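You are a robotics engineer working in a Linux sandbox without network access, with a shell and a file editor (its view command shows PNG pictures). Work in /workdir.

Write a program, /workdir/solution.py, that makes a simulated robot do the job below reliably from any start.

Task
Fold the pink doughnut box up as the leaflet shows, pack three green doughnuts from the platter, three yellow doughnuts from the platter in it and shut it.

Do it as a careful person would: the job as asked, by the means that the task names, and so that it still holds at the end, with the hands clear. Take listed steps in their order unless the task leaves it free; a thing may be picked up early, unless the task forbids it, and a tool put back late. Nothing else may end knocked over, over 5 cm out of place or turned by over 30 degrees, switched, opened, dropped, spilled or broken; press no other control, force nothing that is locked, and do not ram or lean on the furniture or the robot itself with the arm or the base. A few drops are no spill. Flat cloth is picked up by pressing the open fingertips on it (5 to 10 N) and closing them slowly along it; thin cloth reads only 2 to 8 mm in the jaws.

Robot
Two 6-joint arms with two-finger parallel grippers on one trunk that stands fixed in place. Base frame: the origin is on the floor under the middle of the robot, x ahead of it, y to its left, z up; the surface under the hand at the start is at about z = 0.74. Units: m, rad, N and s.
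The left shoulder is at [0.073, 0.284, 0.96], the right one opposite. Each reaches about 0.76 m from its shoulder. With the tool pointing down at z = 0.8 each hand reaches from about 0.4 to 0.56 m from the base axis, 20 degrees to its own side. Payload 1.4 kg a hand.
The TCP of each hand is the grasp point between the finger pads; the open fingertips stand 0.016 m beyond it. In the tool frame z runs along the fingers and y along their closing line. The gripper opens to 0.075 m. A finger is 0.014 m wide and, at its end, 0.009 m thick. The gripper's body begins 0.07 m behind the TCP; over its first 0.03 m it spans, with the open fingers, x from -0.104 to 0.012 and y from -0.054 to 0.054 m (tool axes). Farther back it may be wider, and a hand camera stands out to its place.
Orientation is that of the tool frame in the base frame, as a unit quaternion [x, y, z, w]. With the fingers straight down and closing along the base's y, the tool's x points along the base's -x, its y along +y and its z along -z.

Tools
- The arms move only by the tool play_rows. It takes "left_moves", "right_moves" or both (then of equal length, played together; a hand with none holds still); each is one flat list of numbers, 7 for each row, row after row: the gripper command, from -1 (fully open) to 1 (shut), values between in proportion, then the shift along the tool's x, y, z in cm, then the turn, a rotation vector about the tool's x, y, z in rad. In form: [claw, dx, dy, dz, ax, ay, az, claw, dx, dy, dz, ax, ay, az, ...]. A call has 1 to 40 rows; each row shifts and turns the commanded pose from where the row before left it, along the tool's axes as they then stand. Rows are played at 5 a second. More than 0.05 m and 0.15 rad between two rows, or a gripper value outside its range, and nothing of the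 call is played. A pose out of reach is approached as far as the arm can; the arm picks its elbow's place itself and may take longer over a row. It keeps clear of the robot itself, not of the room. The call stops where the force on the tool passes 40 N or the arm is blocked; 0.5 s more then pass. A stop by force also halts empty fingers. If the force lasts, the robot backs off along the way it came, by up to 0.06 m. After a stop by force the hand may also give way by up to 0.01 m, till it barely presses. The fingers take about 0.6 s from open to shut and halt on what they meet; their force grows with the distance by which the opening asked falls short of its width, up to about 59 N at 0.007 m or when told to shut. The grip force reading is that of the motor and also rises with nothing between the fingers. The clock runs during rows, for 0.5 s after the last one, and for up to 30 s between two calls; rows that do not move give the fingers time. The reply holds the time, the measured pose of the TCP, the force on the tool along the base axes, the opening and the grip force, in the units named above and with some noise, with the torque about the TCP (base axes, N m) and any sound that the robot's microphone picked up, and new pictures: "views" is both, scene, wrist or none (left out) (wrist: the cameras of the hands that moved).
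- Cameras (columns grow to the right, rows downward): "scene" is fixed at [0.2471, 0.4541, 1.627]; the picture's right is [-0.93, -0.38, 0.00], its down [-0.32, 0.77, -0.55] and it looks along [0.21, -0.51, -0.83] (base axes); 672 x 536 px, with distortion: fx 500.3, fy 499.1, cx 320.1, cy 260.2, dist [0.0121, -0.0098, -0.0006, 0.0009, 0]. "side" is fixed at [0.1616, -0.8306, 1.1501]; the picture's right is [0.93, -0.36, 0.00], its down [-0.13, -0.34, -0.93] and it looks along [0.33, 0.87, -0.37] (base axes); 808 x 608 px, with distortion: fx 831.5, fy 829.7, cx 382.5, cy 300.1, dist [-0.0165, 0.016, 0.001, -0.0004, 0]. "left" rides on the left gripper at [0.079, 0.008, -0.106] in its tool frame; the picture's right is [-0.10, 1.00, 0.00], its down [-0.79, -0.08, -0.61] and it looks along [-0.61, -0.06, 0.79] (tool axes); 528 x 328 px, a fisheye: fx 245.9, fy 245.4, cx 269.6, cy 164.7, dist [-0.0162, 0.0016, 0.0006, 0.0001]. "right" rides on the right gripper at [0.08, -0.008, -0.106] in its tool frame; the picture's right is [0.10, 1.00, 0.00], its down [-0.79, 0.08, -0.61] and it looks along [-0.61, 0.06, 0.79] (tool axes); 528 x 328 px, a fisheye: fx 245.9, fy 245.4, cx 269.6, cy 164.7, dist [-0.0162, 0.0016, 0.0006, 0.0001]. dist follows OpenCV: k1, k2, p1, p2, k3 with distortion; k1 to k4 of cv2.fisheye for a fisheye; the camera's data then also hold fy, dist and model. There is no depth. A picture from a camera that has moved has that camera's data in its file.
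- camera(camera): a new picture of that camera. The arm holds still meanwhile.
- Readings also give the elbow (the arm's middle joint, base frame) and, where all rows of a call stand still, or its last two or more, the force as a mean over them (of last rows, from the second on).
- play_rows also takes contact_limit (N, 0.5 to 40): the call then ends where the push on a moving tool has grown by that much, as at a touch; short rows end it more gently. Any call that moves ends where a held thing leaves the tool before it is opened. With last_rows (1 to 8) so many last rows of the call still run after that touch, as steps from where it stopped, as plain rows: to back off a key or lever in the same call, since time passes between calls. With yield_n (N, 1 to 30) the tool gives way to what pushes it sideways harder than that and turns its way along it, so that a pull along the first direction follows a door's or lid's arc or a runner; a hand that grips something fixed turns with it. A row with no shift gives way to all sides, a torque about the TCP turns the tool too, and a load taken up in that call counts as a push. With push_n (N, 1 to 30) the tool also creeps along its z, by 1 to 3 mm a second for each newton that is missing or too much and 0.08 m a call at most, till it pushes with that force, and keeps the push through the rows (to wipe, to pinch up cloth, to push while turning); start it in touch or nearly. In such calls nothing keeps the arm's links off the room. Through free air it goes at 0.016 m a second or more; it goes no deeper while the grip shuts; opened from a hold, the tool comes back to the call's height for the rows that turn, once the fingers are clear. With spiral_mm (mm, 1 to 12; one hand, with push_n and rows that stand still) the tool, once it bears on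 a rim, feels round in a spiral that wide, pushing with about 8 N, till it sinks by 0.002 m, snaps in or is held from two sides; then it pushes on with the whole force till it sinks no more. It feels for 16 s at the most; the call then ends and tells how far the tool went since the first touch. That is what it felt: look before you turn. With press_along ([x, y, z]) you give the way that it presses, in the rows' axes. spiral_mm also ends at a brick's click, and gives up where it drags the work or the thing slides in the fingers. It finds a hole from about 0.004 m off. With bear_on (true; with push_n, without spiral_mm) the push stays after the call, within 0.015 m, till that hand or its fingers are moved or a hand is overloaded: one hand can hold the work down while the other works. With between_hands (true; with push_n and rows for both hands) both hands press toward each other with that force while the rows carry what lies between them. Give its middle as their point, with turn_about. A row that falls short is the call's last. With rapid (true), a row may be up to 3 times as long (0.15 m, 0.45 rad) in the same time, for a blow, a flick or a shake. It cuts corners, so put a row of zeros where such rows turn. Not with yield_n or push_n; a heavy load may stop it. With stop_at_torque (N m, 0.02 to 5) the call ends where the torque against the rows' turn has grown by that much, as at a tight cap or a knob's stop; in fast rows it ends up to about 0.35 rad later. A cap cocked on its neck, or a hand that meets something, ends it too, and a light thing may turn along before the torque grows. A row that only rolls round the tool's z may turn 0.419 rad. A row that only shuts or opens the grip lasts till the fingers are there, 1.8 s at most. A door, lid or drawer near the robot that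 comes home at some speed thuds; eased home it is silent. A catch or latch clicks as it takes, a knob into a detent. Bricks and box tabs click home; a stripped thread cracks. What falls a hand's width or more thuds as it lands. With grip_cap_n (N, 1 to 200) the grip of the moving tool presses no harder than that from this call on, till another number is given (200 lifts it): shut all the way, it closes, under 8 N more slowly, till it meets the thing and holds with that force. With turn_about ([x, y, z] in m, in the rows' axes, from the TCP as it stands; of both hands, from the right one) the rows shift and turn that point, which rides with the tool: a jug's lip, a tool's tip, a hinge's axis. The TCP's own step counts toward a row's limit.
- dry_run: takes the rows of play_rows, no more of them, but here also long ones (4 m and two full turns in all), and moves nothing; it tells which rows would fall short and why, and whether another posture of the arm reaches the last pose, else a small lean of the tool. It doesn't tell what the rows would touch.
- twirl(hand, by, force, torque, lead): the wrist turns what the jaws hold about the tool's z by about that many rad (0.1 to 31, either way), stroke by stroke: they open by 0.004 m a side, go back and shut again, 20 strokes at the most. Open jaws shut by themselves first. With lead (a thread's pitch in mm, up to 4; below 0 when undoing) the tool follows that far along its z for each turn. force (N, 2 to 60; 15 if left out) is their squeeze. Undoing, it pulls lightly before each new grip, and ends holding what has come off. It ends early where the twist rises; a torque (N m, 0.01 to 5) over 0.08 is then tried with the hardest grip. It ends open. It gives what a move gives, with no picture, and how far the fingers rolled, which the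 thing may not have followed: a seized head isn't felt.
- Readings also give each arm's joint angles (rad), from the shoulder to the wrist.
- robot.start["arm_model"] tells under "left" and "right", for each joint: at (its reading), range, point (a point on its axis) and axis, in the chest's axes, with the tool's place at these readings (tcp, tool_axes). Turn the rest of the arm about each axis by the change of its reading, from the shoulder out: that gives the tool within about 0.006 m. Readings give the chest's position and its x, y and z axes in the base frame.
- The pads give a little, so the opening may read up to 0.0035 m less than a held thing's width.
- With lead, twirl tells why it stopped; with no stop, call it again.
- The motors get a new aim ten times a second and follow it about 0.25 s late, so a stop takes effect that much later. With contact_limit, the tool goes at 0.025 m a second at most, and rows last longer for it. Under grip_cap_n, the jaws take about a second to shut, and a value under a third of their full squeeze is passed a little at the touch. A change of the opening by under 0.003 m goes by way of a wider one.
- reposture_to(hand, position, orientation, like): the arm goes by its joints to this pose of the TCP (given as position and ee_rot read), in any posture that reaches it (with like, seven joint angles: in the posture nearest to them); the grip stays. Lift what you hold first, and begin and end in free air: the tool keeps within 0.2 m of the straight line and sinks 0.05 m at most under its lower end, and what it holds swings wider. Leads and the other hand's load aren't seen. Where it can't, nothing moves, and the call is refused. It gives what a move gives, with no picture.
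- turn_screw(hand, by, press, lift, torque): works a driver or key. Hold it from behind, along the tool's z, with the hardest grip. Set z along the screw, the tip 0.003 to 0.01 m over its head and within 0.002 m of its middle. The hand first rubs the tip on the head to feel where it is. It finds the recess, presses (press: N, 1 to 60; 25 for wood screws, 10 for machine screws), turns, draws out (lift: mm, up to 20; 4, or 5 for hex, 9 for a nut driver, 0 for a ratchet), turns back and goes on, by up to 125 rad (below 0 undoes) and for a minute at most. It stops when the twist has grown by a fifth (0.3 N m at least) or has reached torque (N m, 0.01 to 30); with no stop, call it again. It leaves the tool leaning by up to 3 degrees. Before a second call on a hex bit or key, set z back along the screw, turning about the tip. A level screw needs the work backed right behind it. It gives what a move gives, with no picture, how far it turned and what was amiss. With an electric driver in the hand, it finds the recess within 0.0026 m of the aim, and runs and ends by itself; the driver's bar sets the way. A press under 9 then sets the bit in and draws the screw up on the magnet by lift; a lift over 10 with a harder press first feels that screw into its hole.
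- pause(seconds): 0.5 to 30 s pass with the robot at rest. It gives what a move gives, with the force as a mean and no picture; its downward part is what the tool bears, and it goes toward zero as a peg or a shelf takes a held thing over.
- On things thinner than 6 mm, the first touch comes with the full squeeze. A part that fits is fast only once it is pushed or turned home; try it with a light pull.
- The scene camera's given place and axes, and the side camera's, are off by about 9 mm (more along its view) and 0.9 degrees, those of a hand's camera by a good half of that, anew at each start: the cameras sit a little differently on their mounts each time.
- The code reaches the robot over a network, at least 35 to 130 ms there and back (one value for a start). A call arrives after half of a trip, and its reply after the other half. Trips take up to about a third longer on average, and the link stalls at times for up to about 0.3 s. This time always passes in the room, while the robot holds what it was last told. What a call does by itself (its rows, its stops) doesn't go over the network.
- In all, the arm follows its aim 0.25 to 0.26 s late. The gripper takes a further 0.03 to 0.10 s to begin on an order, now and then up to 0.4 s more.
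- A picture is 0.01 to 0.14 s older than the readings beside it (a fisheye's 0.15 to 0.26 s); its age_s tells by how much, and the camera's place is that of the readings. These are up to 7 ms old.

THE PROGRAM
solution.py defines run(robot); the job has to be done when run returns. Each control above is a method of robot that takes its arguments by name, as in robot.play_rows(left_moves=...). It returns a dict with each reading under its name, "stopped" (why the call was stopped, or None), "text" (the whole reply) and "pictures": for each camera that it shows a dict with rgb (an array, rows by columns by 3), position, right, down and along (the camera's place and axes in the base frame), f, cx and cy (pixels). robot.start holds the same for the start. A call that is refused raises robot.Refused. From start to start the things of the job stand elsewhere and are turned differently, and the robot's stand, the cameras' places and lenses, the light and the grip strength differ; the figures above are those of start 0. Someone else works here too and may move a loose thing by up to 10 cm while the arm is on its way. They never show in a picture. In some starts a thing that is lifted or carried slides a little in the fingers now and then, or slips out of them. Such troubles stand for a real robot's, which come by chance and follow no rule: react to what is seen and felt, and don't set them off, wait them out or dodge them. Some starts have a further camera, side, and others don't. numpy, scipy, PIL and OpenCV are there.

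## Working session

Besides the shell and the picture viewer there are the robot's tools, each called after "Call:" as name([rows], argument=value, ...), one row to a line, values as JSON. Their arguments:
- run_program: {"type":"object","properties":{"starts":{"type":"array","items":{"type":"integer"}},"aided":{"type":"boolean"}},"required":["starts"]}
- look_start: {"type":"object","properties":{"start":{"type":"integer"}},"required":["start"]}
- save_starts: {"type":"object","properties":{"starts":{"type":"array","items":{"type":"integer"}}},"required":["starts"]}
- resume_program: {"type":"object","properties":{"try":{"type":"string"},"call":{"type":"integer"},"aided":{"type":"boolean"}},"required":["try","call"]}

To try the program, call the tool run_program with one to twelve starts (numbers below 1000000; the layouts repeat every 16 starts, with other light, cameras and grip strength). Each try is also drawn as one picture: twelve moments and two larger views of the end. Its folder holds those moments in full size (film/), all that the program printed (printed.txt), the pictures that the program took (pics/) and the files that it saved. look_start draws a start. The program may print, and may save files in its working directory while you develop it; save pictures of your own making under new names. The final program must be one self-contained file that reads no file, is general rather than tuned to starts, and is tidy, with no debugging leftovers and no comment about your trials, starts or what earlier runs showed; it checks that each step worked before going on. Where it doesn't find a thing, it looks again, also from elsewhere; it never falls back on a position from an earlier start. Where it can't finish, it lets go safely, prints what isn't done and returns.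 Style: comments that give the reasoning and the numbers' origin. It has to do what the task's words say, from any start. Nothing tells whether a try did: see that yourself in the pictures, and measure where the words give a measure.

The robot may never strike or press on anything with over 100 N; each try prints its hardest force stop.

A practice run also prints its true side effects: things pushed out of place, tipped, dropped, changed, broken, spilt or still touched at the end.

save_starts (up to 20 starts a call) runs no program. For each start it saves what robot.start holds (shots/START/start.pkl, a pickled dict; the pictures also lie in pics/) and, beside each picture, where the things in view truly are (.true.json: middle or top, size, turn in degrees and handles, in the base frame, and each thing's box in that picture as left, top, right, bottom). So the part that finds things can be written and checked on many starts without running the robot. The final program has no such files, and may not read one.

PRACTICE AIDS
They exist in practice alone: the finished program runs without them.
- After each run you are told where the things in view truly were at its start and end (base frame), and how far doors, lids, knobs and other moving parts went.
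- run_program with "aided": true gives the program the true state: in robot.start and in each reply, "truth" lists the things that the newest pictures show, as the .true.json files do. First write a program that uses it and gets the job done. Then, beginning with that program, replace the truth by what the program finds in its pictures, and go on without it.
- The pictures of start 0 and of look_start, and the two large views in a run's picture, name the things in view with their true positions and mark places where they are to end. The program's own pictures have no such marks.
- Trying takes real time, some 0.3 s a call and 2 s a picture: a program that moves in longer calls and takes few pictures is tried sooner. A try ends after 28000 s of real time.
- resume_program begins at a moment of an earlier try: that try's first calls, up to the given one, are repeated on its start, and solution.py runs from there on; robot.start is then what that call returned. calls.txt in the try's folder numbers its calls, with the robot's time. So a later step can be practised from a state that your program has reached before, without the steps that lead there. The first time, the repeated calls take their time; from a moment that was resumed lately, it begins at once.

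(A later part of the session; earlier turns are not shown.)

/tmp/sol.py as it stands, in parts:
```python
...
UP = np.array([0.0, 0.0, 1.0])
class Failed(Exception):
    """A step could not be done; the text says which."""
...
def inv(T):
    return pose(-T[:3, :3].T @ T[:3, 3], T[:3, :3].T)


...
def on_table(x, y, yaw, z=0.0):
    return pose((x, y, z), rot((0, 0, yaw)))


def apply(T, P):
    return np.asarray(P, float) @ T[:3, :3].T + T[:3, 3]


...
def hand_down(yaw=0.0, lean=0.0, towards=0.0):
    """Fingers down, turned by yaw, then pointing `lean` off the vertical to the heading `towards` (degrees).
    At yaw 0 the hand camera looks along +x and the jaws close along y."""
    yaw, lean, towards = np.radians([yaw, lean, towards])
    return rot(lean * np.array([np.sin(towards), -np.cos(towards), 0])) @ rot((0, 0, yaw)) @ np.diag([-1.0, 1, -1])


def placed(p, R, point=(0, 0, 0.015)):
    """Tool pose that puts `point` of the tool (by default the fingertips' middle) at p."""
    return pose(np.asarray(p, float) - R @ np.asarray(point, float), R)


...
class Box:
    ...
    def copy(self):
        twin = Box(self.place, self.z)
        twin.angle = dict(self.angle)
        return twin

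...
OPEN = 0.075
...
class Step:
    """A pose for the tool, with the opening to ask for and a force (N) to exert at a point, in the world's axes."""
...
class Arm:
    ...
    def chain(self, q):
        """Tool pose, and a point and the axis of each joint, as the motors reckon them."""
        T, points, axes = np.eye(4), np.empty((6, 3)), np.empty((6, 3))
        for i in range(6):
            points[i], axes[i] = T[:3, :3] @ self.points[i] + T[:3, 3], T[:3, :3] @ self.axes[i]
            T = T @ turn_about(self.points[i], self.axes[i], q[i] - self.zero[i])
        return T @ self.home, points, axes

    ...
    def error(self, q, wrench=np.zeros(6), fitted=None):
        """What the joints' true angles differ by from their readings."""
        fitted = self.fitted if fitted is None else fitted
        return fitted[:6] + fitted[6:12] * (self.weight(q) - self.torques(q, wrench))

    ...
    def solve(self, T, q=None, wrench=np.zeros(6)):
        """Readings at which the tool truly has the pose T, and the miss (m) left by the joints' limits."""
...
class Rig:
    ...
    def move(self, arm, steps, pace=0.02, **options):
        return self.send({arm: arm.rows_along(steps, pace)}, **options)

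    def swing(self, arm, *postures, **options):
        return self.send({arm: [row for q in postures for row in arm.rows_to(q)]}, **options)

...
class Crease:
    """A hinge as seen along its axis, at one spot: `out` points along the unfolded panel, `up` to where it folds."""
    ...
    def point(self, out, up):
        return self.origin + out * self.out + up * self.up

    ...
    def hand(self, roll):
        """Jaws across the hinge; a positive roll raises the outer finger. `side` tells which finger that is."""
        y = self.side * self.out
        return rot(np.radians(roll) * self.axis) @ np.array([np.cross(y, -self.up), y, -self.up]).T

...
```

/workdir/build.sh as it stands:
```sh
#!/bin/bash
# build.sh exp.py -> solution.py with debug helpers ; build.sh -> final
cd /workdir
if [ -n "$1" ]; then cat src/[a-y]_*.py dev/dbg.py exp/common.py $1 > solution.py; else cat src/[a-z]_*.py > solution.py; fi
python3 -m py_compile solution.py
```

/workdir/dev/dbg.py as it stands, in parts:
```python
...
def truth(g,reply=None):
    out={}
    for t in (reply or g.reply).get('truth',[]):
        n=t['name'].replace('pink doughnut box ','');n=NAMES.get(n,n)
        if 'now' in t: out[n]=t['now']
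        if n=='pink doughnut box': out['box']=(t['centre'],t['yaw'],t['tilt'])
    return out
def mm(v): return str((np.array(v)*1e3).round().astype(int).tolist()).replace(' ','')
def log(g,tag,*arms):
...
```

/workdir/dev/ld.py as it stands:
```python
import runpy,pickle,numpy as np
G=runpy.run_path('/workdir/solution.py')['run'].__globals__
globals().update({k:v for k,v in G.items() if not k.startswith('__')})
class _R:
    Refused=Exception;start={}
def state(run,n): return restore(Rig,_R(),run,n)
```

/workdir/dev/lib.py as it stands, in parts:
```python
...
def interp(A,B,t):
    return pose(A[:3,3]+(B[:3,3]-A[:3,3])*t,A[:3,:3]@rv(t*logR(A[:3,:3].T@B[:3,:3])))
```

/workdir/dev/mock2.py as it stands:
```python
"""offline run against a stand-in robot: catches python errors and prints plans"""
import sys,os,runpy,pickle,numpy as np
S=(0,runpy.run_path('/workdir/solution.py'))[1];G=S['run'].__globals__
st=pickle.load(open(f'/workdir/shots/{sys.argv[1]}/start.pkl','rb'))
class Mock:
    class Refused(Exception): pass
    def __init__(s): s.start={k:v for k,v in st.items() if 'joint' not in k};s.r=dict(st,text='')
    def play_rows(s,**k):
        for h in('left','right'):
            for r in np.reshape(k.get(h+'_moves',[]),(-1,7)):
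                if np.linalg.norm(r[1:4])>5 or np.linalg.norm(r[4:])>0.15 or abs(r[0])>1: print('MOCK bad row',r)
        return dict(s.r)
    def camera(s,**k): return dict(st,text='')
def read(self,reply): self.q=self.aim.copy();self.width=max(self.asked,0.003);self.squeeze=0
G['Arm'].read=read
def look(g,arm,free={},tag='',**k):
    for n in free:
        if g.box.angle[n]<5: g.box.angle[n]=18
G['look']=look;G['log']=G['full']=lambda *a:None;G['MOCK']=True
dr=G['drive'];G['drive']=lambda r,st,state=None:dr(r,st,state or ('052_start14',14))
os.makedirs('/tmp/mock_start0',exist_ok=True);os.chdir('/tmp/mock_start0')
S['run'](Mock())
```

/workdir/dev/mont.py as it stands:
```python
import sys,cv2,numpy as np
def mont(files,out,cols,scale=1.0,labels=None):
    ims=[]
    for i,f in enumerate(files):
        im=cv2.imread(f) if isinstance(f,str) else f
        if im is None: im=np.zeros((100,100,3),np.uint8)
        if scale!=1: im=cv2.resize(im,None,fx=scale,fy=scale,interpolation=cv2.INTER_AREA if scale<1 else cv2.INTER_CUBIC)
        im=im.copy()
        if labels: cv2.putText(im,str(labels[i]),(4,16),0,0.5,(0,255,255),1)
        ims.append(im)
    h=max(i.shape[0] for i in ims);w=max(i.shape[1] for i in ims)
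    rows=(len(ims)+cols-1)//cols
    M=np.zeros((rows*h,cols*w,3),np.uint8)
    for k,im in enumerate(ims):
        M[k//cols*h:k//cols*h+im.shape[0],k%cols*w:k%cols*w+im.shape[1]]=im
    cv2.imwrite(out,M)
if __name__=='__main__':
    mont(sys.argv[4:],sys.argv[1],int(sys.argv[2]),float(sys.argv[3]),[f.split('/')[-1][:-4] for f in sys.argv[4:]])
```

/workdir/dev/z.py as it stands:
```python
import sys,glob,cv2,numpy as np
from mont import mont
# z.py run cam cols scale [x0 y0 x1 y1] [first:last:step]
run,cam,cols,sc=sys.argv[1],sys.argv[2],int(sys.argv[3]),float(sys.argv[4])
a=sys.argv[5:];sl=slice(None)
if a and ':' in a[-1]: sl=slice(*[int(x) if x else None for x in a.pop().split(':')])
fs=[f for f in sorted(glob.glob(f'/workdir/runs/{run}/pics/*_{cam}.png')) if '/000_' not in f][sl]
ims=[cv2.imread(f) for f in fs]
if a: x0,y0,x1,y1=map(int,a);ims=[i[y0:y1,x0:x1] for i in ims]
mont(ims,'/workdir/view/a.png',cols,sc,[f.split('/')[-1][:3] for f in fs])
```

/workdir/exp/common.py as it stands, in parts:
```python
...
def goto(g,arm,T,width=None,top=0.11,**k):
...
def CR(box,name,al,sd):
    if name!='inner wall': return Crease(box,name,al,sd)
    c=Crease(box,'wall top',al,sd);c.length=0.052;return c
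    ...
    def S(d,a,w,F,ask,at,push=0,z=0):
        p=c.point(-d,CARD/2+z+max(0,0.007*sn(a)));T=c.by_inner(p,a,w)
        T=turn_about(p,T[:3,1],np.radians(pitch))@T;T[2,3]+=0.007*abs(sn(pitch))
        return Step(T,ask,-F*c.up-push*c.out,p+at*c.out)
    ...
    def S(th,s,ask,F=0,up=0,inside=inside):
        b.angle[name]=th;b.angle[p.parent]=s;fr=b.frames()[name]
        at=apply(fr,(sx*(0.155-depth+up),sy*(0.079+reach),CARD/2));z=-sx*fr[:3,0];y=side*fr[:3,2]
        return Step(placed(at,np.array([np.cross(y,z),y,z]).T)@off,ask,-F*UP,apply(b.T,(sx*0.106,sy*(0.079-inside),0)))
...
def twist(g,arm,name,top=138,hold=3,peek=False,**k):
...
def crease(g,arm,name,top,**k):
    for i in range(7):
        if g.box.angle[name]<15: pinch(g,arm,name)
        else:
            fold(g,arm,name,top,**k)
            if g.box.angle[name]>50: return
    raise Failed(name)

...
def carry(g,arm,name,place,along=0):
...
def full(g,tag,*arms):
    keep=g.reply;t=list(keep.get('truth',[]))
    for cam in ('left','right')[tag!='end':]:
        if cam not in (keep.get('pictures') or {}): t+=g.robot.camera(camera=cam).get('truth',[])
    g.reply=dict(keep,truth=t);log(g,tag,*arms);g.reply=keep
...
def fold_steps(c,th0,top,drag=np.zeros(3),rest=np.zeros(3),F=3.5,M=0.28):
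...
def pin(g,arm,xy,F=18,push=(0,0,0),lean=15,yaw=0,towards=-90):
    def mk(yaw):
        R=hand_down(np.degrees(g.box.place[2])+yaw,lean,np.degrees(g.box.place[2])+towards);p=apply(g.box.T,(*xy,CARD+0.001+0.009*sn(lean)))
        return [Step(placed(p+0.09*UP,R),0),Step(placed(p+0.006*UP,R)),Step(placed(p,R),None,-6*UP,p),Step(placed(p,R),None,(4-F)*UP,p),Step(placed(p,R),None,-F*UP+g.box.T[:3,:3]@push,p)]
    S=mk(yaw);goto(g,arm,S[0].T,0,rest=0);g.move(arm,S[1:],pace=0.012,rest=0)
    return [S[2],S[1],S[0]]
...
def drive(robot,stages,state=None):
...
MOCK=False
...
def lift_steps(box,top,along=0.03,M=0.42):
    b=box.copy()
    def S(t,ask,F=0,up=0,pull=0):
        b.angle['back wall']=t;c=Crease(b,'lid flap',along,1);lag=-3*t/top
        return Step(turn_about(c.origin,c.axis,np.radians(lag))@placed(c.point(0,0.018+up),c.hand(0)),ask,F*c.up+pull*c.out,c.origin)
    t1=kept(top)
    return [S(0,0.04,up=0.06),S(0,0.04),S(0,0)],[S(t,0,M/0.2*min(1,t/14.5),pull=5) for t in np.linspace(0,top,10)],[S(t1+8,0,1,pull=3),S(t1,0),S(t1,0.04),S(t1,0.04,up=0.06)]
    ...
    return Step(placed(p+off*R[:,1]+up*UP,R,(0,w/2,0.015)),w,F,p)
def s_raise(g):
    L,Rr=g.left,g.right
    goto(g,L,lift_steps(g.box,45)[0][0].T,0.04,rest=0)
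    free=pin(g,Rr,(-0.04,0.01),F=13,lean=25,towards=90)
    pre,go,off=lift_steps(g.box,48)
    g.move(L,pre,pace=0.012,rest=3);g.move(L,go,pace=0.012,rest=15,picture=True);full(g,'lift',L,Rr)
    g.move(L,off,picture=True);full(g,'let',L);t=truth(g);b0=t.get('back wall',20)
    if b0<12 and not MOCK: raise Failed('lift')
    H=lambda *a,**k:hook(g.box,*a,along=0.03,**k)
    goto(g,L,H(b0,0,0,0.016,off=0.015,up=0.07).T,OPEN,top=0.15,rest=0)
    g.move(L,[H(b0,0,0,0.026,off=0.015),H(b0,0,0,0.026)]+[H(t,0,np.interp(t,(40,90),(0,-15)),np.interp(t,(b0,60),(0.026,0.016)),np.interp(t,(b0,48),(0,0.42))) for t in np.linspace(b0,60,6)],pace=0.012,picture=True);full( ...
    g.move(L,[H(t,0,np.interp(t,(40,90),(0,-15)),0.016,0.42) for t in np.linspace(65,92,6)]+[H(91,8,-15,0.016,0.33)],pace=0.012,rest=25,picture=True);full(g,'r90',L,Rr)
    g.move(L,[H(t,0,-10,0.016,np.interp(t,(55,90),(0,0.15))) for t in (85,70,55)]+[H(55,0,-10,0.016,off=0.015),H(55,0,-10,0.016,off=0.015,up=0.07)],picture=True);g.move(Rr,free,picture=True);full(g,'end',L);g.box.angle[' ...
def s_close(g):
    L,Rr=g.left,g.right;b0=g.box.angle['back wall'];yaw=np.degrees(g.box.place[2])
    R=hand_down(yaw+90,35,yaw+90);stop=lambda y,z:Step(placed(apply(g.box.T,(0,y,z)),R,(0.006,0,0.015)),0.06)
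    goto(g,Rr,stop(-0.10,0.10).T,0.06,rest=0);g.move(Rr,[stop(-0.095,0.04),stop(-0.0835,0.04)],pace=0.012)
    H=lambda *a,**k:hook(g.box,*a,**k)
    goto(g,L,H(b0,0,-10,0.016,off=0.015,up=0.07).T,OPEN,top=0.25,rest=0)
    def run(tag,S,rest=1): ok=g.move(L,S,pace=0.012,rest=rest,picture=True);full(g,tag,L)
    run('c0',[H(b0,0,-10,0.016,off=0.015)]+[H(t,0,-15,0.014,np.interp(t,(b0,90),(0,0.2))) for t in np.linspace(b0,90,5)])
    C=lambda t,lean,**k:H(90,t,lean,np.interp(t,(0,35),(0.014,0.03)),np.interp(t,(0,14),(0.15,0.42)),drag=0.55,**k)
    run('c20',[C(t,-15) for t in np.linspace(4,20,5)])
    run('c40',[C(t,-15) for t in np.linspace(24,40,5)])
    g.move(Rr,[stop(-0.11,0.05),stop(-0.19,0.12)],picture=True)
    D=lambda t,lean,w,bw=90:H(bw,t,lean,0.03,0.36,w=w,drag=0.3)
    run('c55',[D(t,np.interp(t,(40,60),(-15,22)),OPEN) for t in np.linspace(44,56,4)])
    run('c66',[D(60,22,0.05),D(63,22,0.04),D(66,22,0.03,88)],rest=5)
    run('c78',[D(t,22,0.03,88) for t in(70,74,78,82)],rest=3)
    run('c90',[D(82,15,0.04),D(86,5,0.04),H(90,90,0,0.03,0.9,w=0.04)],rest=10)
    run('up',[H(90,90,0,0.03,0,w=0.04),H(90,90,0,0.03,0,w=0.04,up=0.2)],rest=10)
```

Call:
resume_program(try="067_start14", call=229, aided=true)

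```text
start 14: the program ran to its end; ended at 911 s after 76 calls; force stops 0; side effects: box is still touched; picture: runs/071_start14/film.png
truly, at the start (base frame, m): pink doughnut box middle [0.449, 0.243, 0.741], turned -5.0 degrees; green doughnut middle [0.445, -0.131, 0.755], turned -69.0 degrees; pink doughnut box inside top [0.449, 0.245, 0.743], turned -5.0 degrees; green doughnut middle [0.385, -0.039, 0.755], turned 78.0 degrees; green doughnut middle [0.537, -0.07, 0.755], turned 2.0 degrees; yellow doughnut middle [0.522, -0.147, 0.755], turned 73.0 degrees; yellow doughnut middle [0.369, -0.115, 0.755], turned 149.0 degrees; yellow doughnut middle [0.461, -0.055, 0.755], turned -140.0 degrees; pink doughnut box left front ear middle [0.307, 0.148, 0.741], turned to -0.0 degrees (shut 90.0, open 0.0); pink doughnut box left side middle [0.316, 0.255, 0.741], turned to 0.0 degrees (shut 90.0, open 0.0); pink doughnut box front wall middle [0.44, 0.138, 0.741], turned to -0.0 degrees (shut 90.0, open 0.0); pink doughnut box wall top middle [0.437, 0.11, 0.741], turned to -0.0 degrees (shut 90.0, open 0.0); pink doughnut box inner wall middle [0.435, 0.083, 0.741], turned to -0.0 degrees (shut 90.0, open 0.0); platter middle [0.453, -0.093, 0.746], turned -102.0 degrees; pink doughnut box left back ear middle [0.326, 0.361, 0.741], turned to 0.0 degrees (shut 90.0, open 0.0); pink doughnut box back wall middle [0.459, 0.349, 0.741], turned to -0.0 degrees (shut 90.0, open 0.0)
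truly, at the end (base frame, m): pink doughnut box middle [0.374, 0.185, 0.741], turned 1.0 degrees; green doughnut middle [0.445, -0.131, 0.755], turned -69.0 degrees; pink doughnut box inside top [0.374, 0.187, 0.743], turned 1.0 degrees; green doughnut middle [0.385, -0.039, 0.755], turned 78.0 degrees; green doughnut middle [0.537, -0.07, 0.755], turned 2.0 degrees; yellow doughnut middle [0.522, -0.147, 0.755], turned 73.0 degrees; yellow doughnut middle [0.369, -0.115, 0.755], turned 149.0 degrees; yellow doughnut middle [0.461, -0.055, 0.755], turned -140.0 degrees; pink doughnut box left side middle [0.264, 0.183, 0.766], turned to 89.1 degrees (shut 90.0, open 0.0); pink doughnut box left front ear middle [0.295, 0.105, 0.766], turned to 89.6 degrees (shut 90.0, open 0.0); pink doughnut box inner wall middle [0.375, 0.11, 0.768], turned to 99.8 degrees (shut 90.0, open 0.0); pink doughnut box left back ear middle [0.29, 0.265, 0.766], turned to 82.0 degrees (shut 90.0, open 0.0); pink doughnut box front wall middle [0.375, 0.103, 0.766], turned to 89.5 degrees (shut 90.0, open 0.0); pink doughnut box wall top middle [0.375, 0.106, 0.791], turned to 79.2 degrees (shut 90.0, open 0.0); pink doughnut box lid flap middle [0.369, 0.454, 0.816], turned to 80.2 degrees (shut 90.0, open 0.0); pink doughnut box back wall middle [0.372, 0.291, 0.741], turned to 0.0 degrees (shut 90.0, open 0.0)
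truly, parts that move: pink doughnut box left front ear turns from 90 (shut) to 0 (open) degrees: -0 at the start, -0 to 89.6 on the way, 89.6 at the end; pink doughnut box left side turns from 90 (shut) to 0 (open) degrees: 0 at the start, 0 to 89.4 on the way, 89.1 at the end; pink doughnut box front wall turns from 90 (shut) to 0 (open) degrees: -0 at the start, -0 to 89.5 on the way, 89.5 at the end; pink doughnut box wall top turns from 90 (shut) to 0 (open) degrees: -0 at the start, -0 to 79.2 on the way, 79.2 at the end; pink doughnut box inner wall turns from 90 (shut) to 0 (open) degrees: -0 at the start, -0 to 100.3 on the way, 99.8 at the end; pink doughnut box left back ear turns from 90 (shut) to 0 (open) degrees: 0 at the start, 0 to 82.4 on the way, 82 at the end; pink doughnut box back wall turns from 90 (shut) to 0 (open) degrees: -0 at the start, -0.2 to 9.7 on the way, 0 at the end; pink doughnut box lid flap turns from 90 (shut) to 0 (open) degrees: 0 at the start, 0 to 150.9 on the way, 80.2 at the end
state ([0.458, 0.167, 0.742], 20.0, 0) {'fw': 90, 'wt': 79, 'iw': 100, 'fs': 90, 'ffe': 90, 'fbe': 61, 'ns': 89, 'nfe': 90, 'nbe': 82}
carry [-1,-2,-2] 
  TXT 237 right hand out of reach, approached as far as the arm can: row 13 (row 13: the arm would meet the other arm; short by 0.025 m and 0.017 rad)
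  TXT 238 right hand out of reach, approached as far as the arm can: row 3 (row 3: the arm would meet the other arm; short by 0.009 m and 0.0 rad)
  TXT 239 left hand out of reach, approached as far as the arm can: row 1 (row 1: the arm would meet the other arm; short by 0.022 m and 0.14 rad)
  TXT 240 left hand out of reach, approached as far as the arm can: row 1 (row 1: the arm would meet the other arm; short by 0.012 m and 0.07 rad)
  TXT 241 left hand out of reach, approached as far as the arm can: row 1 (row 1: the arm would meet the other arm; short by 0.011 m and 0.122 rad)
twist fbe -1 l88 m0.5 e[114,0,-64] [w35 g0 F0] topNone y1 STOP => 60.7 moved [1,-1,5]
  TXT 242 right hand out of reach, approached as far as the arm can: row 1 (row 1: the arm would meet the other arm; short by 0.029 m and 0.035 rad)
saved 243 
pinch nw -1 m0.4 e7 [w54 g13 F16] [w1 g0 F9]  => 6.6
pinch nw -1 m0.4 e6 [w54 g14 F17] [w34 g13 F12]  => 17.7
fold nw -1 m0.1 d80 18>152 [w2 g10 F3]  => 90.0
saved 263 
pinch fw -1 m0.5 e-0 [w64 g8 F18] [w0 g35 F9]  => 5.5
pinch fw -1 m0.5 e-2 [w67 g11 F18] [w32 g14 F9]  => 18.7
fold fw -1 m0.1 d0 19>154 [w2 g27 F3]  => 91.6
pinch lf 1 m0.7 e-0 [w62 g7 F18] [w29 g0 F9]  => 19.2
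  TXT 292 the left forearm leant on something, up to 10 N
  TXT 293 the left forearm leant on something, up to 10 N
  TXT 294 the left forearm leant on something, up to 10 N
fold lf 1 m0.4 d0 19>154 [w2 g11 F0]  => 89.6
carry [-10,3,12] 
saved 296 
303 lift l[28,198,160] e[-2,-5,-5] r[-2,1,0] F[0,-3,-7] R8 w1.9 g51 r[-43,12,10] e[-3,2,2] r[0,0,0] F[0,-1,15] R16 w0.0 g39 box[4,10,3]y0t1 lf=72 lid=50 bw=10
305 let l[30,241,150] e[0,-1,1] r[0,0,0] F[0,1,-3] R1 w39.8 g0 box[4,12,1]y0t0 lf=80 bw=0
FAILED lift
```

```bash
cd /workdir/dev; cat > t3.py <<'E'
from ld import *
g=state('067_start14',229);L=g.left
def show(name,place,top,al,sd,dx=0):
    g.box.place=np.array(place);S=fold_steps(CR(g.box,name,al,sd),19,top,np.array([-dx,0,0]))[1];q=None
    for st in S[::3]+S[-1:]: q,e=L.solve(st.T,q,st.wrench)
    T,P,Ax=L.chain(q+L.error(q,st.wrench));B=inv(on_table(place[0]-dx,place[1],0,g.box.z))
    print(name,top,al,'tcp',mm(apply(B,T[:3,3])),'x',T[:3,0],' '.join(f'J{i+1}{mm(apply(B,P[i]))}{Ax[i]}' for i in(3,4,5)))
show('near wing',(0.405,0.17,0),153,0,-1,0.09);show('far wing',(0.39,0.17,0),154,0,-1);show('lid flap',(0.39,0.17,0),153,0,1);show('lid flap',(0.39,0.17,0),154,-0.035,1)
H=inv(L.home);print(mm(apply(H,L.points)),L.axes@L.home[:3,:3],L.zero)
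E
python3 t3.py; ls ../runs/071_start14/film
```

```text
near wing 153 0 tcp [-66,220,21] x [0.001 1.    0.   ] J4[147,185,131][-0.135  0.991 -0.   ] J5[100,178,61][ 0.455  0.062 -0.888] J6[50,176,80][ 0.89  -0.001  0.456]
far wing 154 0 tcp [65,220,20] x [-0. -1.  0.] J4[-141,233,129][-0.478  0.878 -0.   ] J5[-67,273,128][0.426 0.232 0.874] J6[-52,264,78][-0.899  0.     0.438]
lid flap 153 0 tcp [0,244,21] x [-1.  0. -0.] J4[57,95,170][ 0.091  0.996 -0.   ] J5[83,92,90][ 0.98  -0.089 -0.175] J6[44,127,81][-0.    -0.891  0.454]
lid flap 154 -0.035 tcp [-35,244,21] x [-1.  0. -0.] J4[24,93,166][ 0.105  0.994 -0.   ] J5[47,90,85][ 0.972 -0.103 -0.21 ] J6[9,126,78][-0.    -0.899  0.438]
[[292,123,34],[273,116,-7],[193,85,-257],[-44,-1,-240],[-81,-13,-166],[-44,0,-131]] [[-0.003  0.007  1.   ]
 [-0.341  0.94  -0.008]
 [-0.341  0.94  -0.008]
 [-0.341  0.94  -0.008]
 [-0.94  -0.341 -0.   ]
 [ 0.     0.    -1.   ]] [0.349 0.332 1.543 1.266 1.563 0.348]
00_698s.png
01_700s.png
02_700s.png
03_740s.png
04_740s.png
05_784s.png
06_784s.png
07_825s.png
08_825s.png
09_871s.png
10_871s.png
11_911s.png
```

View /workdir/start0/pics/000_side.png

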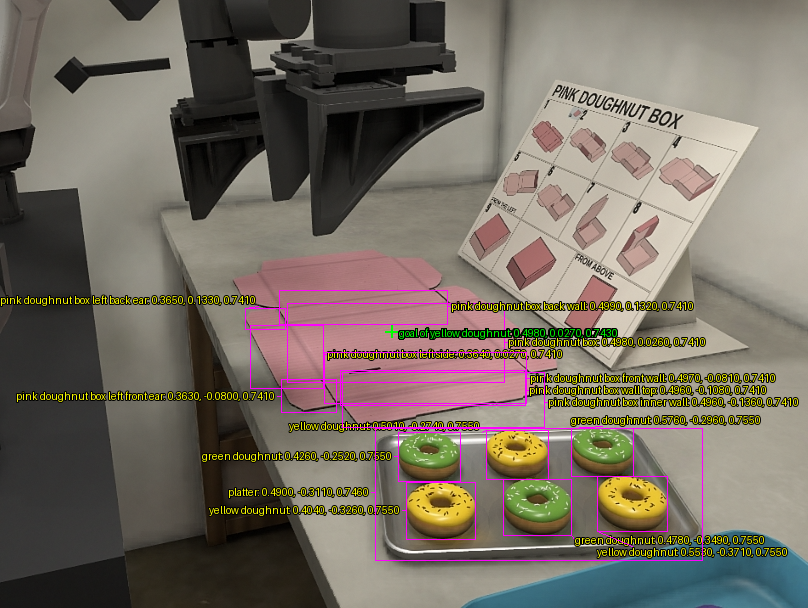

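```bash
cd /workdir
cat > exp/x.py <<'E'
def s_e(g):
    carry(g,g.left,'near side',(0.405,0.17,0));g.swing(g.left,g.left.solve(placed((0.42,0.36,0.88),hand_down(0)))[0]);free=pin(g,g.right,(-0.06,0.0),F=13,lean=25,towards=90)
    twist(g,g.left,'far back ear',148,hold=5,peek=True,F=4);g.move(g.right,free,rest=0);g.swing(g.right,g.park[g.right])
    if g.box.angle['far back ear']<75: raise Failed('ear')
def s_a(g): crease(g,g.left,'near wing',152)
def s_b(g): carry(g,g.left,'far side',(0.38,0.25,0));crease(g,g.left,'far wing',154);crease(g,g.left,'lid flap',154,along=-0.02);carry(g,g.left,'far side',(0.38,0.17,0))
def run(robot): drive(robot,[s_e,s_a,s_b,s_raise,s_close],state=('067_start14',229))
E
./build.sh exp/x.py; python3 dev/mock2.py 14 | tail -13
```

```text
carry [0,0,0] 
twist fbe -1 l88 m0.5 e[0,0,0] [w3 g0 F3]  => 86.1075 moved [0,0,0]
saved 241 
fold nw -1 m0.1 d80 90>152 [w3 g0 F2]  => 88.6875
saved 246 
carry [0,0,0] 
fold fw -1 m0.5 d0 87>154 [w3 g0 F1]  => 89.9775
fold lf 1 m0.4 d0 90>154 [w3 g0 F2]  => 89.9775
carry [0,0,0] 
saved 260 
saved 271 
saved 283 
```

Call:
resume_program(try="067_start14", call=229, aided=true)

```text
start 14: the program ran to its end; ended at 744 s after 18 calls; force stops 0; side effects: none; picture: runs/072_start14/film.png
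truly, at the start (base frame, m): pink doughnut box middle [0.449, 0.243, 0.741], turned -5.0 degrees; green doughnut middle [0.445, -0.131, 0.755], turned -69.0 degrees; pink doughnut box inside top [0.449, 0.245, 0.743], turned -5.0 degrees; green doughnut middle [0.385, -0.039, 0.755], turned 78.0 degrees; green doughnut middle [0.537, -0.07, 0.755], turned 2.0 degrees; yellow doughnut middle [0.522, -0.147, 0.755], turned 73.0 degrees; yellow doughnut middle [0.369, -0.115, 0.755], turned 149.0 degrees; yellow doughnut middle [0.461, -0.055, 0.755], turned -140.0 degrees; pink doughnut box left front ear middle [0.307, 0.148, 0.741], turned to -0.0 degrees (shut 90.0, open 0.0); pink doughnut box left side middle [0.316, 0.255, 0.741], turned to 0.0 degrees (shut 90.0, open 0.0); pink doughnut box front wall middle [0.44, 0.138, 0.741], turned to -0.0 degrees (shut 90.0, open 0.0); pink doughnut box wall top middle [0.437, 0.11, 0.741], turned to -0.0 degrees (shut 90.0, open 0.0); pink doughnut box inner wall middle [0.435, 0.083, 0.741], turned to -0.0 degrees (shut 90.0, open 0.0); platter middle [0.453, -0.093, 0.746], turned -102.0 degrees; pink doughnut box left back ear middle [0.326, 0.361, 0.741], turned to 0.0 degrees (shut 90.0, open 0.0); pink doughnut box back wall middle [0.459, 0.349, 0.741], turned to -0.0 degrees (shut 90.0, open 0.0)
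truly, at the end (base frame, m): pink doughnut box middle [0.477, 0.118, 0.742], turned 42.0 degrees; green doughnut middle [0.45, -0.149, 0.755], turned -64.0 degrees; pink doughnut box inside top [0.475, 0.12, 0.743], turned 42.0 degrees; green doughnut middle [0.381, -0.061, 0.755], turned 83.0 degrees; green doughnut middle [0.536, -0.081, 0.755], turned 8.0 degrees; yellow doughnut middle [0.528, -0.159, 0.755], turned 79.0 degrees; yellow doughnut middle [0.372, -0.139, 0.755], turned 154.0 degrees; yellow doughnut middle [0.459, -0.072, 0.755], turned -135.0 degrees; pink doughnut box lid flap middle [0.274, 0.345, 0.742], turned to 0.0 degrees (shut 90.0, open 0.0); pink doughnut box lid middle [0.338, 0.273, 0.741], turned to 0.0 degrees (shut 90.0, open 0.0); pink doughnut box right lid wing middle [0.428, 0.357, 0.742], turned to 1.4 degrees (shut 90.0, open 0.0); pink doughnut box left lid wing middle [0.244, 0.193, 0.742], turned to 0.4 degrees (shut 90.0, open 0.0); pink doughnut box back wall middle [0.406, 0.197, 0.742], turned to -0.1 degrees (shut 90.0, open 0.0); pink doughnut box right back ear middle [0.481, 0.239, 0.767], turned to 71.6 degrees (shut 90.0, open 0.0); pink doughnut box left back ear middle [0.36, 0.124, 0.767], turned to 81.9 degrees (shut 90.0, open 0.0); purple t-shirt middle [0.425, -0.473, 0.77]
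truly, parts that move: pink doughnut box left front ear turns from 90 (shut) to 0 (open) degrees: -0 at the start, -0 to 89.6 on the way, 89.6 at the end; pink doughnut box left side turns from 90 (shut) to 0 (open) degrees: 0 at the start, 0 to 89.4 on the way, 89.3 at the end; pink doughnut box front wall turns from 90 (shut) to 0 (open) degrees: -0 at the start, -0 to 89.5 on the way, 89.5 at the end; pink doughnut box wall top turns from 90 (shut) to 0 (open) degrees: -0 at the start, -0 to 78.8 on the way, 78.8 at the end; pink doughnut box inner wall turns from 90 (shut) to 0 (open) degrees: -0 at the start, -0 to 100.3 on the way, 100.2 at the end; pink doughnut box left back ear turns from 90 (shut) to 0 (open) degrees: 0 at the start, 0 to 82.4 on the way, 81.9 at the end; pink doughnut box back wall turns from 90 (shut) to 0 (open) degrees: -0 at the start, -0.1 to 0.1 on the way, -0.1 at the end; pink doughnut box lid flap turns from 90 (shut) to 0 (open) degrees: 0 at the start, 0 to 0 on the way, 0 at the end
state ([0.458, 0.167, 0.742], 20.0, 0) {'fw': 90, 'wt': 79, 'iw': 100, 'fs': 90, 'ffe': 90, 'fbe': 61, 'ns': 89, 'nfe': 90, 'nbe': 82}
carry [0,-2,0] 
  TXT 242 left hand out of reach, approached as far as the arm can: row 21 (row 21: the arm would meet the other arm; short by 0.003 m and 0.07 rad)
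  TXT 242 the right forearm leant on something, up to 5 N
  TXT 243 left hand out of reach, approached as far as the arm can: row 1 (row 1: the arm would meet the other arm; short by 0.005 m and 0.105 rad)
twist fbe -1 l88 m0.5 e[2,0,4] [w2 g51 F0] top125.2 y0 STOP => 125.2 moved [-1,3,-7]
  TXT 244 right hand out of reach, approached as far as the arm can: row 1 (row 1: the arm would meet the other arm; short by 0.026 m and 0.07 rad)
saved 245 
  look 0.16 [39,-42] 6 
FAILED box ran away
```

```bash
cd /workdir; python3 - <<'E'
s=open('exp/common.py').read()
s+='''
def brace(g,x=0.0,lean=35):
    arm=g.right;yaw=np.degrees(g.box.place[2]);R=hand_down(yaw,lean,yaw+90)
    S=lambda y,z:Step(placed(apply(g.box.T,(x,y,z)),R,(0,0.0085,0.015)),0)
    goto(g,arm,S(-0.11,0.09).T,0,rest=0);g.move(arm,[S(-0.095,0.042),S(-0.0835,0.042)],pace=0.012,rest=0)
    return [S(-0.10,0.045),S(-0.15,0.11)]
'''
s=s.replace("""    R=hand_down(yaw+90,35,yaw+90);stop=lambda y,z:Step(placed(apply(g.box.T,(0,y,z)),R,(0.006,0,0.015)),0.06)
    goto(g,Rr,stop(-0.10,0.10).T,0.06,rest=0);g.move(Rr,[stop(-0.095,0.04),stop(-0.0835,0.04)],pace=0.012)
""","    free=brace(g)\n").replace("g.move(Rr,[stop(-0.11,0.05),stop(-0.19,0.12)],picture=True)","g.move(Rr,free);g.swing(Rr,g.park[Rr])")
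open('exp/common.py','w').write(s)
s=open('exp/x.py').read()
s=s.replace("free=pin(g,g.right,(-0.06,0.0),F=13,lean=25,towards=90)","free=brace(g,-0.03)").replace(",F=4)",")")
open('exp/x.py','w').write(s)
E
./build.sh exp/x.py; python3 dev/mock2.py 14 | tail -3
```

```text
saved 260 
saved 271 
saved 284 
```

Call:
resume_program(try="067_start14", call=229, aided=true)

```text
start 14: the program ran to its end; ended at 990 s after 101 calls; force stops 0; side effects: none; picture: runs/073_start14/film.png
truly, at the start (base frame, m): pink doughnut box middle [0.449, 0.243, 0.741], turned -5.0 degrees; green doughnut middle [0.445, -0.131, 0.755], turned -69.0 degrees; pink doughnut box inside top [0.449, 0.245, 0.743], turned -5.0 degrees; green doughnut middle [0.385, -0.039, 0.755], turned 78.0 degrees; green doughnut middle [0.537, -0.07, 0.755], turned 2.0 degrees; yellow doughnut middle [0.522, -0.147, 0.755], turned 73.0 degrees; yellow doughnut middle [0.369, -0.115, 0.755], turned 149.0 degrees; yellow doughnut middle [0.461, -0.055, 0.755], turned -140.0 degrees; pink doughnut box left front ear middle [0.307, 0.148, 0.741], turned to -0.0 degrees (shut 90.0, open 0.0); pink doughnut box left side middle [0.316, 0.255, 0.741], turned to 0.0 degrees (shut 90.0, open 0.0); pink doughnut box front wall middle [0.44, 0.138, 0.741], turned to -0.0 degrees (shut 90.0, open 0.0); pink doughnut box wall top middle [0.437, 0.11, 0.741], turned to -0.0 degrees (shut 90.0, open 0.0); pink doughnut box inner wall middle [0.435, 0.083, 0.741], turned to -0.0 degrees (shut 90.0, open 0.0); platter middle [0.453, -0.093, 0.746], turned -102.0 degrees; pink doughnut box left back ear middle [0.326, 0.361, 0.741], turned to 0.0 degrees (shut 90.0, open 0.0);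 pink doughnut box back wall middle [0.459, 0.349, 0.741], turned to -0.0 degrees (shut 90.0, open 0.0)
truly, at the end (base frame, m): pink doughnut box middle [0.376, 0.181, 0.741], turned 0.0 degrees; green doughnut middle [0.445, -0.131, 0.755], turned -69.0 degrees; pink doughnut box inside top [0.376, 0.183, 0.743], turned 0.0 degrees; green doughnut middle [0.385, -0.039, 0.755], turned 78.0 degrees; green doughnut middle [0.537, -0.07, 0.755], turned 2.0 degrees; yellow doughnut middle [0.522, -0.147, 0.755], turned 73.0 degrees; yellow doughnut middle [0.369, -0.115, 0.755], turned 149.0 degrees; yellow doughnut middle [0.461, -0.055, 0.755], turned -140.0 degrees; pink doughnut box wall top middle [0.376, 0.103, 0.791], turned to 80.9 degrees (shut 90.0, open 0.0); pink doughnut box inner wall middle [0.376, 0.106, 0.768], turned to 98.1 degrees (shut 90.0, open 0.0); pink doughnut box front wall middle [0.376, 0.099, 0.766], turned to 89.5 degrees (shut 90.0, open 0.0); pink doughnut box left side middle [0.267, 0.181, 0.766], turned to 88.7 degrees (shut 90.0, open 0.0); pink doughnut box right side middle [0.486, 0.181, 0.766], turned to 88.7 degrees (shut 90.0, open 0.0); pink doughnut box left back ear middle [0.294, 0.263, 0.767], turned to 83.3 degrees (shut 90.0, open 0.0); purple t-shirt middle [0.425, -0.473, 0.77]; pink doughnut box right back ear middle [0.459, 0.262, 0.767], turned to 83.3 degrees (shut 90.0, open 0.0)
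truly, parts that move: pink doughnut box left front ear turns from 90 (shut) to 0 (open) degrees: -0 at the start, -0 to 89.6 on the way, 89.6 at the end; pink doughnut box left side turns from 90 (shut) to 0 (open) degrees: 0 at the start, 0 to 89.4 on the way, 88.7 at the end; pink doughnut box front wall turns from 90 (shut) to 0 (open) degrees: -0 at the start, -0 to 89.6 on the way, 89.5 at the end; pink doughnut box wall top turns from 90 (shut) to 0 (open) degrees: -0 at the start, -0 to 80.9 on the way, 80.9 at the end; pink doughnut box inner wall turns from 90 (shut) to 0 (open) degrees: -0 at the start, -0 to 100.3 on the way, 98.1 at the end; pink doughnut box left back ear turns from 90 (shut) to 0 (open) degrees: 0 at the start, 0 to 89 on the way, 83.3 at the end; pink doughnut box back wall turns from 90 (shut) to 0 (open) degrees: -0 at the start, -0.2 to 42.8 on the way, 32.6 at the end; pink doughnut box lid flap turns from 90 (shut) to 0 (open) degrees: 0 at the start, 0 to 154.2 on the way, 116.4 at the end
state ([0.458, 0.167, 0.742], 20.0, 0) {'fw': 90, 'wt': 79, 'iw': 100, 'fs': 90, 'ffe': 90, 'fbe': 61, 'ns': 89, 'nfe': 90, 'nbe': 82}
carry [0,-3,0] 
twist fbe -1 l88 m0.5 e[1,0,2] [w2 g51 F9] top140.1 y1  => 82.0 moved [-1,-3,11]
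saved 246 
pinch nw -1 m0.4 e6 [w54 g14 F16] [w32 g12 F12]  => 18.0
fold nw -1 m0.1 d90 18>152 [w2 g13 F2]  => 90.1
saved 258 
carry [-11,-4,5] 
pinch fw 1 m0.3 e-4 [w67 g11 F18] [w32 g0 F9]  => 19.8
fold fw -1 m0.4 d0 20>154 [w1 g51 F2]  => 91.6
pinch lf 1 m0.6 e3 [w62 g8 F18] [w16 g0 F8]  => 14.6
pinch lf 1 m0.5 e-1 [w62 g8 F17] [w40 g7 F9]  => 18.7
fold lf 1 m0.4 d0 19>154 [w2 g11 F2]  => 91.6
carry [-6,5,11] 
saved 293 
299 lift l[28,204,169] e[-2,0,4] r[0,1,0] F[-1,-2,-5] R5 w1.7 g51 r[-42,11,9] e[-2,1,1] r[0,0,0] F[0,-1,14] R15 w0.0 g39 box[1,11,1]y-1t0 lf=82 lid=11 nbe=85 bw=43
301 let l[30,241,149] e[0,-1,0] r[0,0,0] F[0,1,-3] R1 w39.9 g0 box[1,12,1]y0t0 nbe=83 lf=88 bw=14
304 r60 l[29,140,165] e[-1,-5,0] r[-1,0,0] F[0,2,-4] R2 w74.8 g0 r[-42,11,9] e[-2,1,1] r[0,0,0] F[0,0,14] R15 w0.0 g39 box[1,12,1]y0t0 nbe=86
  TXT 305 the right forearm leant on something, up to 10 N
306 r90 l[35,49,199] e[5,25,1] r[4,-1,1] F[0,8,5] R11 w74.3 g0 r[-44,11,9] e[-4,1,1] r[1,2,0] F[0,-1,17] R15 w0.0 g40 box[2,11,1]y-1t0 nbe=89
  TXT 307 the right forearm leant on something, up to 8 N
309 end l[30,178,227] e[0,4,1] r[0,0,0] F[0,0,0] R2 w74.8 g0 box[2,11,1]y-1t0 nbe=84 bw=36
saved 309 
314 c0 l[-2,49,210] e[-2,3,10] r[0,0,1] F[-1,3,4] R4 w74.8 g0 box[3,2,1]y-1t0 lf=116 lid=9 nw=90
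316 c20 l[0,-10,179] e[0,-11,-5] r[-2,0,0] F[0,0,2] R1 w74.8 g0 box[2,9,1]y-1t0
318 c40 l[0,-38,149] e[0,-5,-8] r[-1,0,0] F[0,1,3] R2 w74.8 g0 box[2,9,1]y-1t0
322 c55 l[4,-66,106] e[4,-9,-7] r[-2,-1,1] F[0,0,1] R3 w74.8 g0 box[2,9,1]y-1t0 fbe=83 bw=34
324 c66 l[4,-49,90] e[4,-7,-11] r[-2,0,1] F[-1,0,-2] R3 w30.1 g0 box[2,9,1]y-1t0
326 c78 l[0,-55,62] e[0,-3,-7] r[-1,0,1] F[0,-1,2] R4 w30.0 g0 box[2,9,1]y-1t0
  TXT 327 heard: click, click
328 c90 l[0,-56,55] e[0,6,2] r[1,0,0] F[0,2,8] R9 w39.7 g0 box[2,6,2]y-1t1 wt=81 iw=98
330 up l[-1,-60,249] e[1,2,1] r[0,0,0] F[0,0,-2] R3 w39.7 g0 box[2,6,1]y-1t0
saved 330
```

View /workdir/runs/073_start14/film.png

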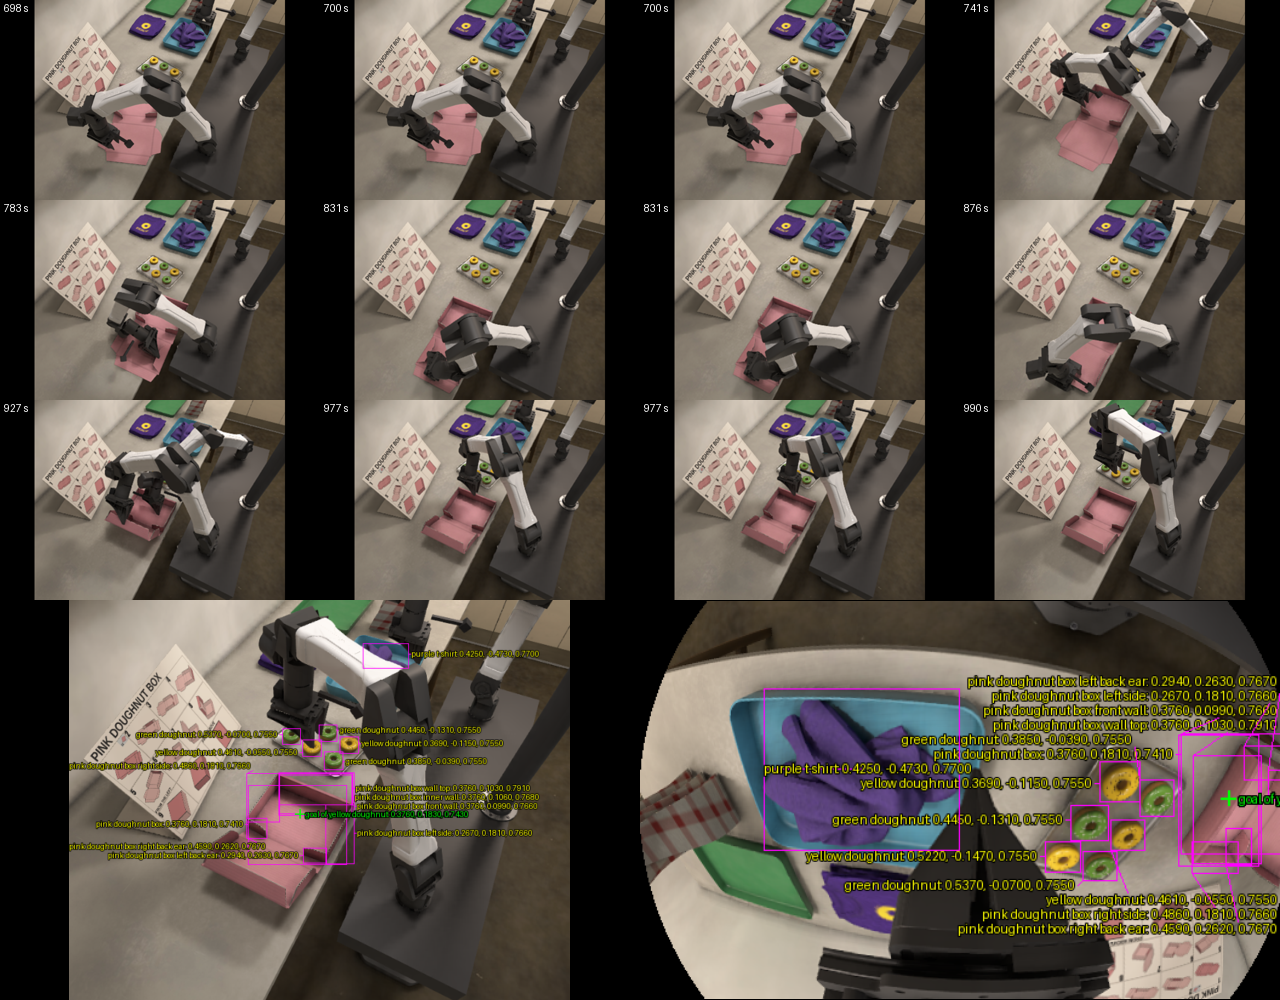

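```bash
cd /workdir/dev; ls ../runs/073_start14/pics/*_left.png | wc -l; python3 z.py 073_start14 left 4 0.7 -12:; cp ../view/a.png ../view/b.png; python3 z.py 073_start14 right 4 0.7 -12:
```

```text
32
```

View /workdir/view/a.png

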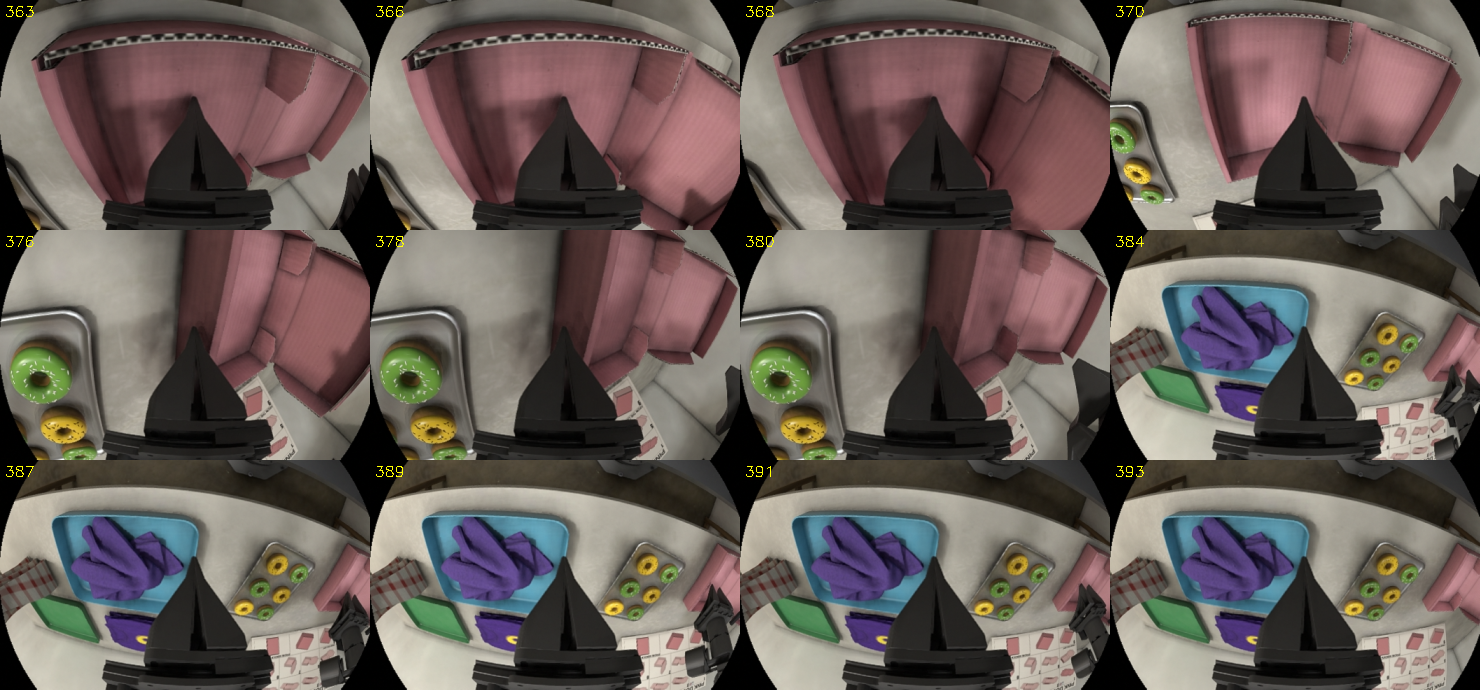

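```bash
cd /workdir
python3 - <<'E'
s=open('exp/common.py').read()
a=s.index("def s_raise(g):");b=s.index("def s_close(g):")
s=s[:a]+'''def shove(box,bw,lid,d,M=0,along=0,off=0,up=0,lean=-22):
    b=box.copy();b.angle['back wall']=bw;b.angle['lid']=lid;c=Crease(b,'lid flap',along,1);R=Crease(box,'back wall',along,1).hand(lean)
    corner=c.point(0.0015,-0.0015);y=box.T[:3,1]
    return Step(placed(corner+(up-d)*UP+off*y,R,(0,-0.009,0.015)),0,-M/(corner[2]-box.z)*y,corner)
def peek(g,tag,*arms):
    t=list(g.reply.get('truth',[]));keep=g.reply
    for cam in('scene','right','left'):
        if all(n in truth(g,dict(truth=t)) for n in('back wall','lid')): break
        if cam not in (keep.get('pictures') or {}): t+=g.robot.camera(camera=cam).get('truth',[])
    g.reply=dict(keep,truth=t);log(g,tag,*arms);out=truth(g);g.reply=keep;return out
def s_raise(g):
    L,Rr=g.left,g.right
    goto(g,L,lift_steps(g.box,45)[0][0].T,0.04,rest=0)
    free=pin(g,Rr,(-0.04,0.0),F=13,lean=28,towards=90)
    pre,go,off=lift_steps(g.box,52)
    g.move(L,pre,pace=0.012,rest=3);g.move(L,go,pace=0.012,rest=20)
    g.move(L,off,picture=True);t=peek(g,'let',L);b0=t.get('back wall',18)
    if b0<10 and not MOCK: raise Failed('lift')
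    if 'box' in t: g.box.place=np.r_[t['box'][0][:2],np.radians(t['box'][1])]+g.bias
    H=lambda *a,**k:shove(g.box,*a,along=0.0,**k)
    goto(g,L,H(b0,0,0.026,off=0.02,up=0.09).T,0,top=0.15,rest=0)
    g.move(L,[H(b0,0,0.026,off=0.02),H(b0,0,0.026)]+[H(t,0,np.interp(t,(b0,60),(0.026,0.018)),np.interp(t,(b0,48),(0,0.42))) for t in np.linspace(b0,60,6)]+[H(t,0,0.018,0.42) for t in np.linspace(65,90,6)]+[H(90,10,0.018,0.4)],pace=0.012,rest=25,picture=True);peek(g,'r90',L,Rr)
    g.move(L,[H(t,0,0.018,np.interp(t,(55,90),(0,0.15))) for t in (85,70,55,45)]+[H(45,0,0.018,up=0.09)]);g.move(Rr,free,picture=True);t=peek(g,'end',L);g.box.angle['back wall']=t.get('back wall',50)
'''+s[b:]
s=s.replace("ok=g.move(L,S,pace=0.012,rest=rest,picture=True);full(g,tag,L)","ok=g.move(L,S,pace=0.012,rest=rest,picture=True);peek(g,tag,L)")
s=s.replace("H(b0,0,-10,0.016,off=0.015,up=0.07).T,OPEN,top=0.25","H(b0,0,-10,0.016,off=0.022,up=0.07).T,OPEN,top=0.25").replace("run('c0',[H(b0,0,-10,0.016,off=0.015)]+[H(t,0,-15,0.014,","run('c0',[H(b0,0,-10,0.02,off=0.022)]+[H(t,0,-15,0.02,").replace("np.interp(t,(0,35),(0.014,0.03))","np.interp(t,(0,35),(0.02,0.033))")
open('exp/common.py','w').write(s)
E
./build.sh exp/x.py; sed -i "s/G\['log'\]=G\['full'\]=lambda \*a:None/G['log']=G['full']=lambda *a:None;G['peek']=lambda *a:{}/" dev/mock2.py; python3 dev/mock2.py 14 | tail -3
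```

```text
saved 260 
saved 271 
saved 284 
```

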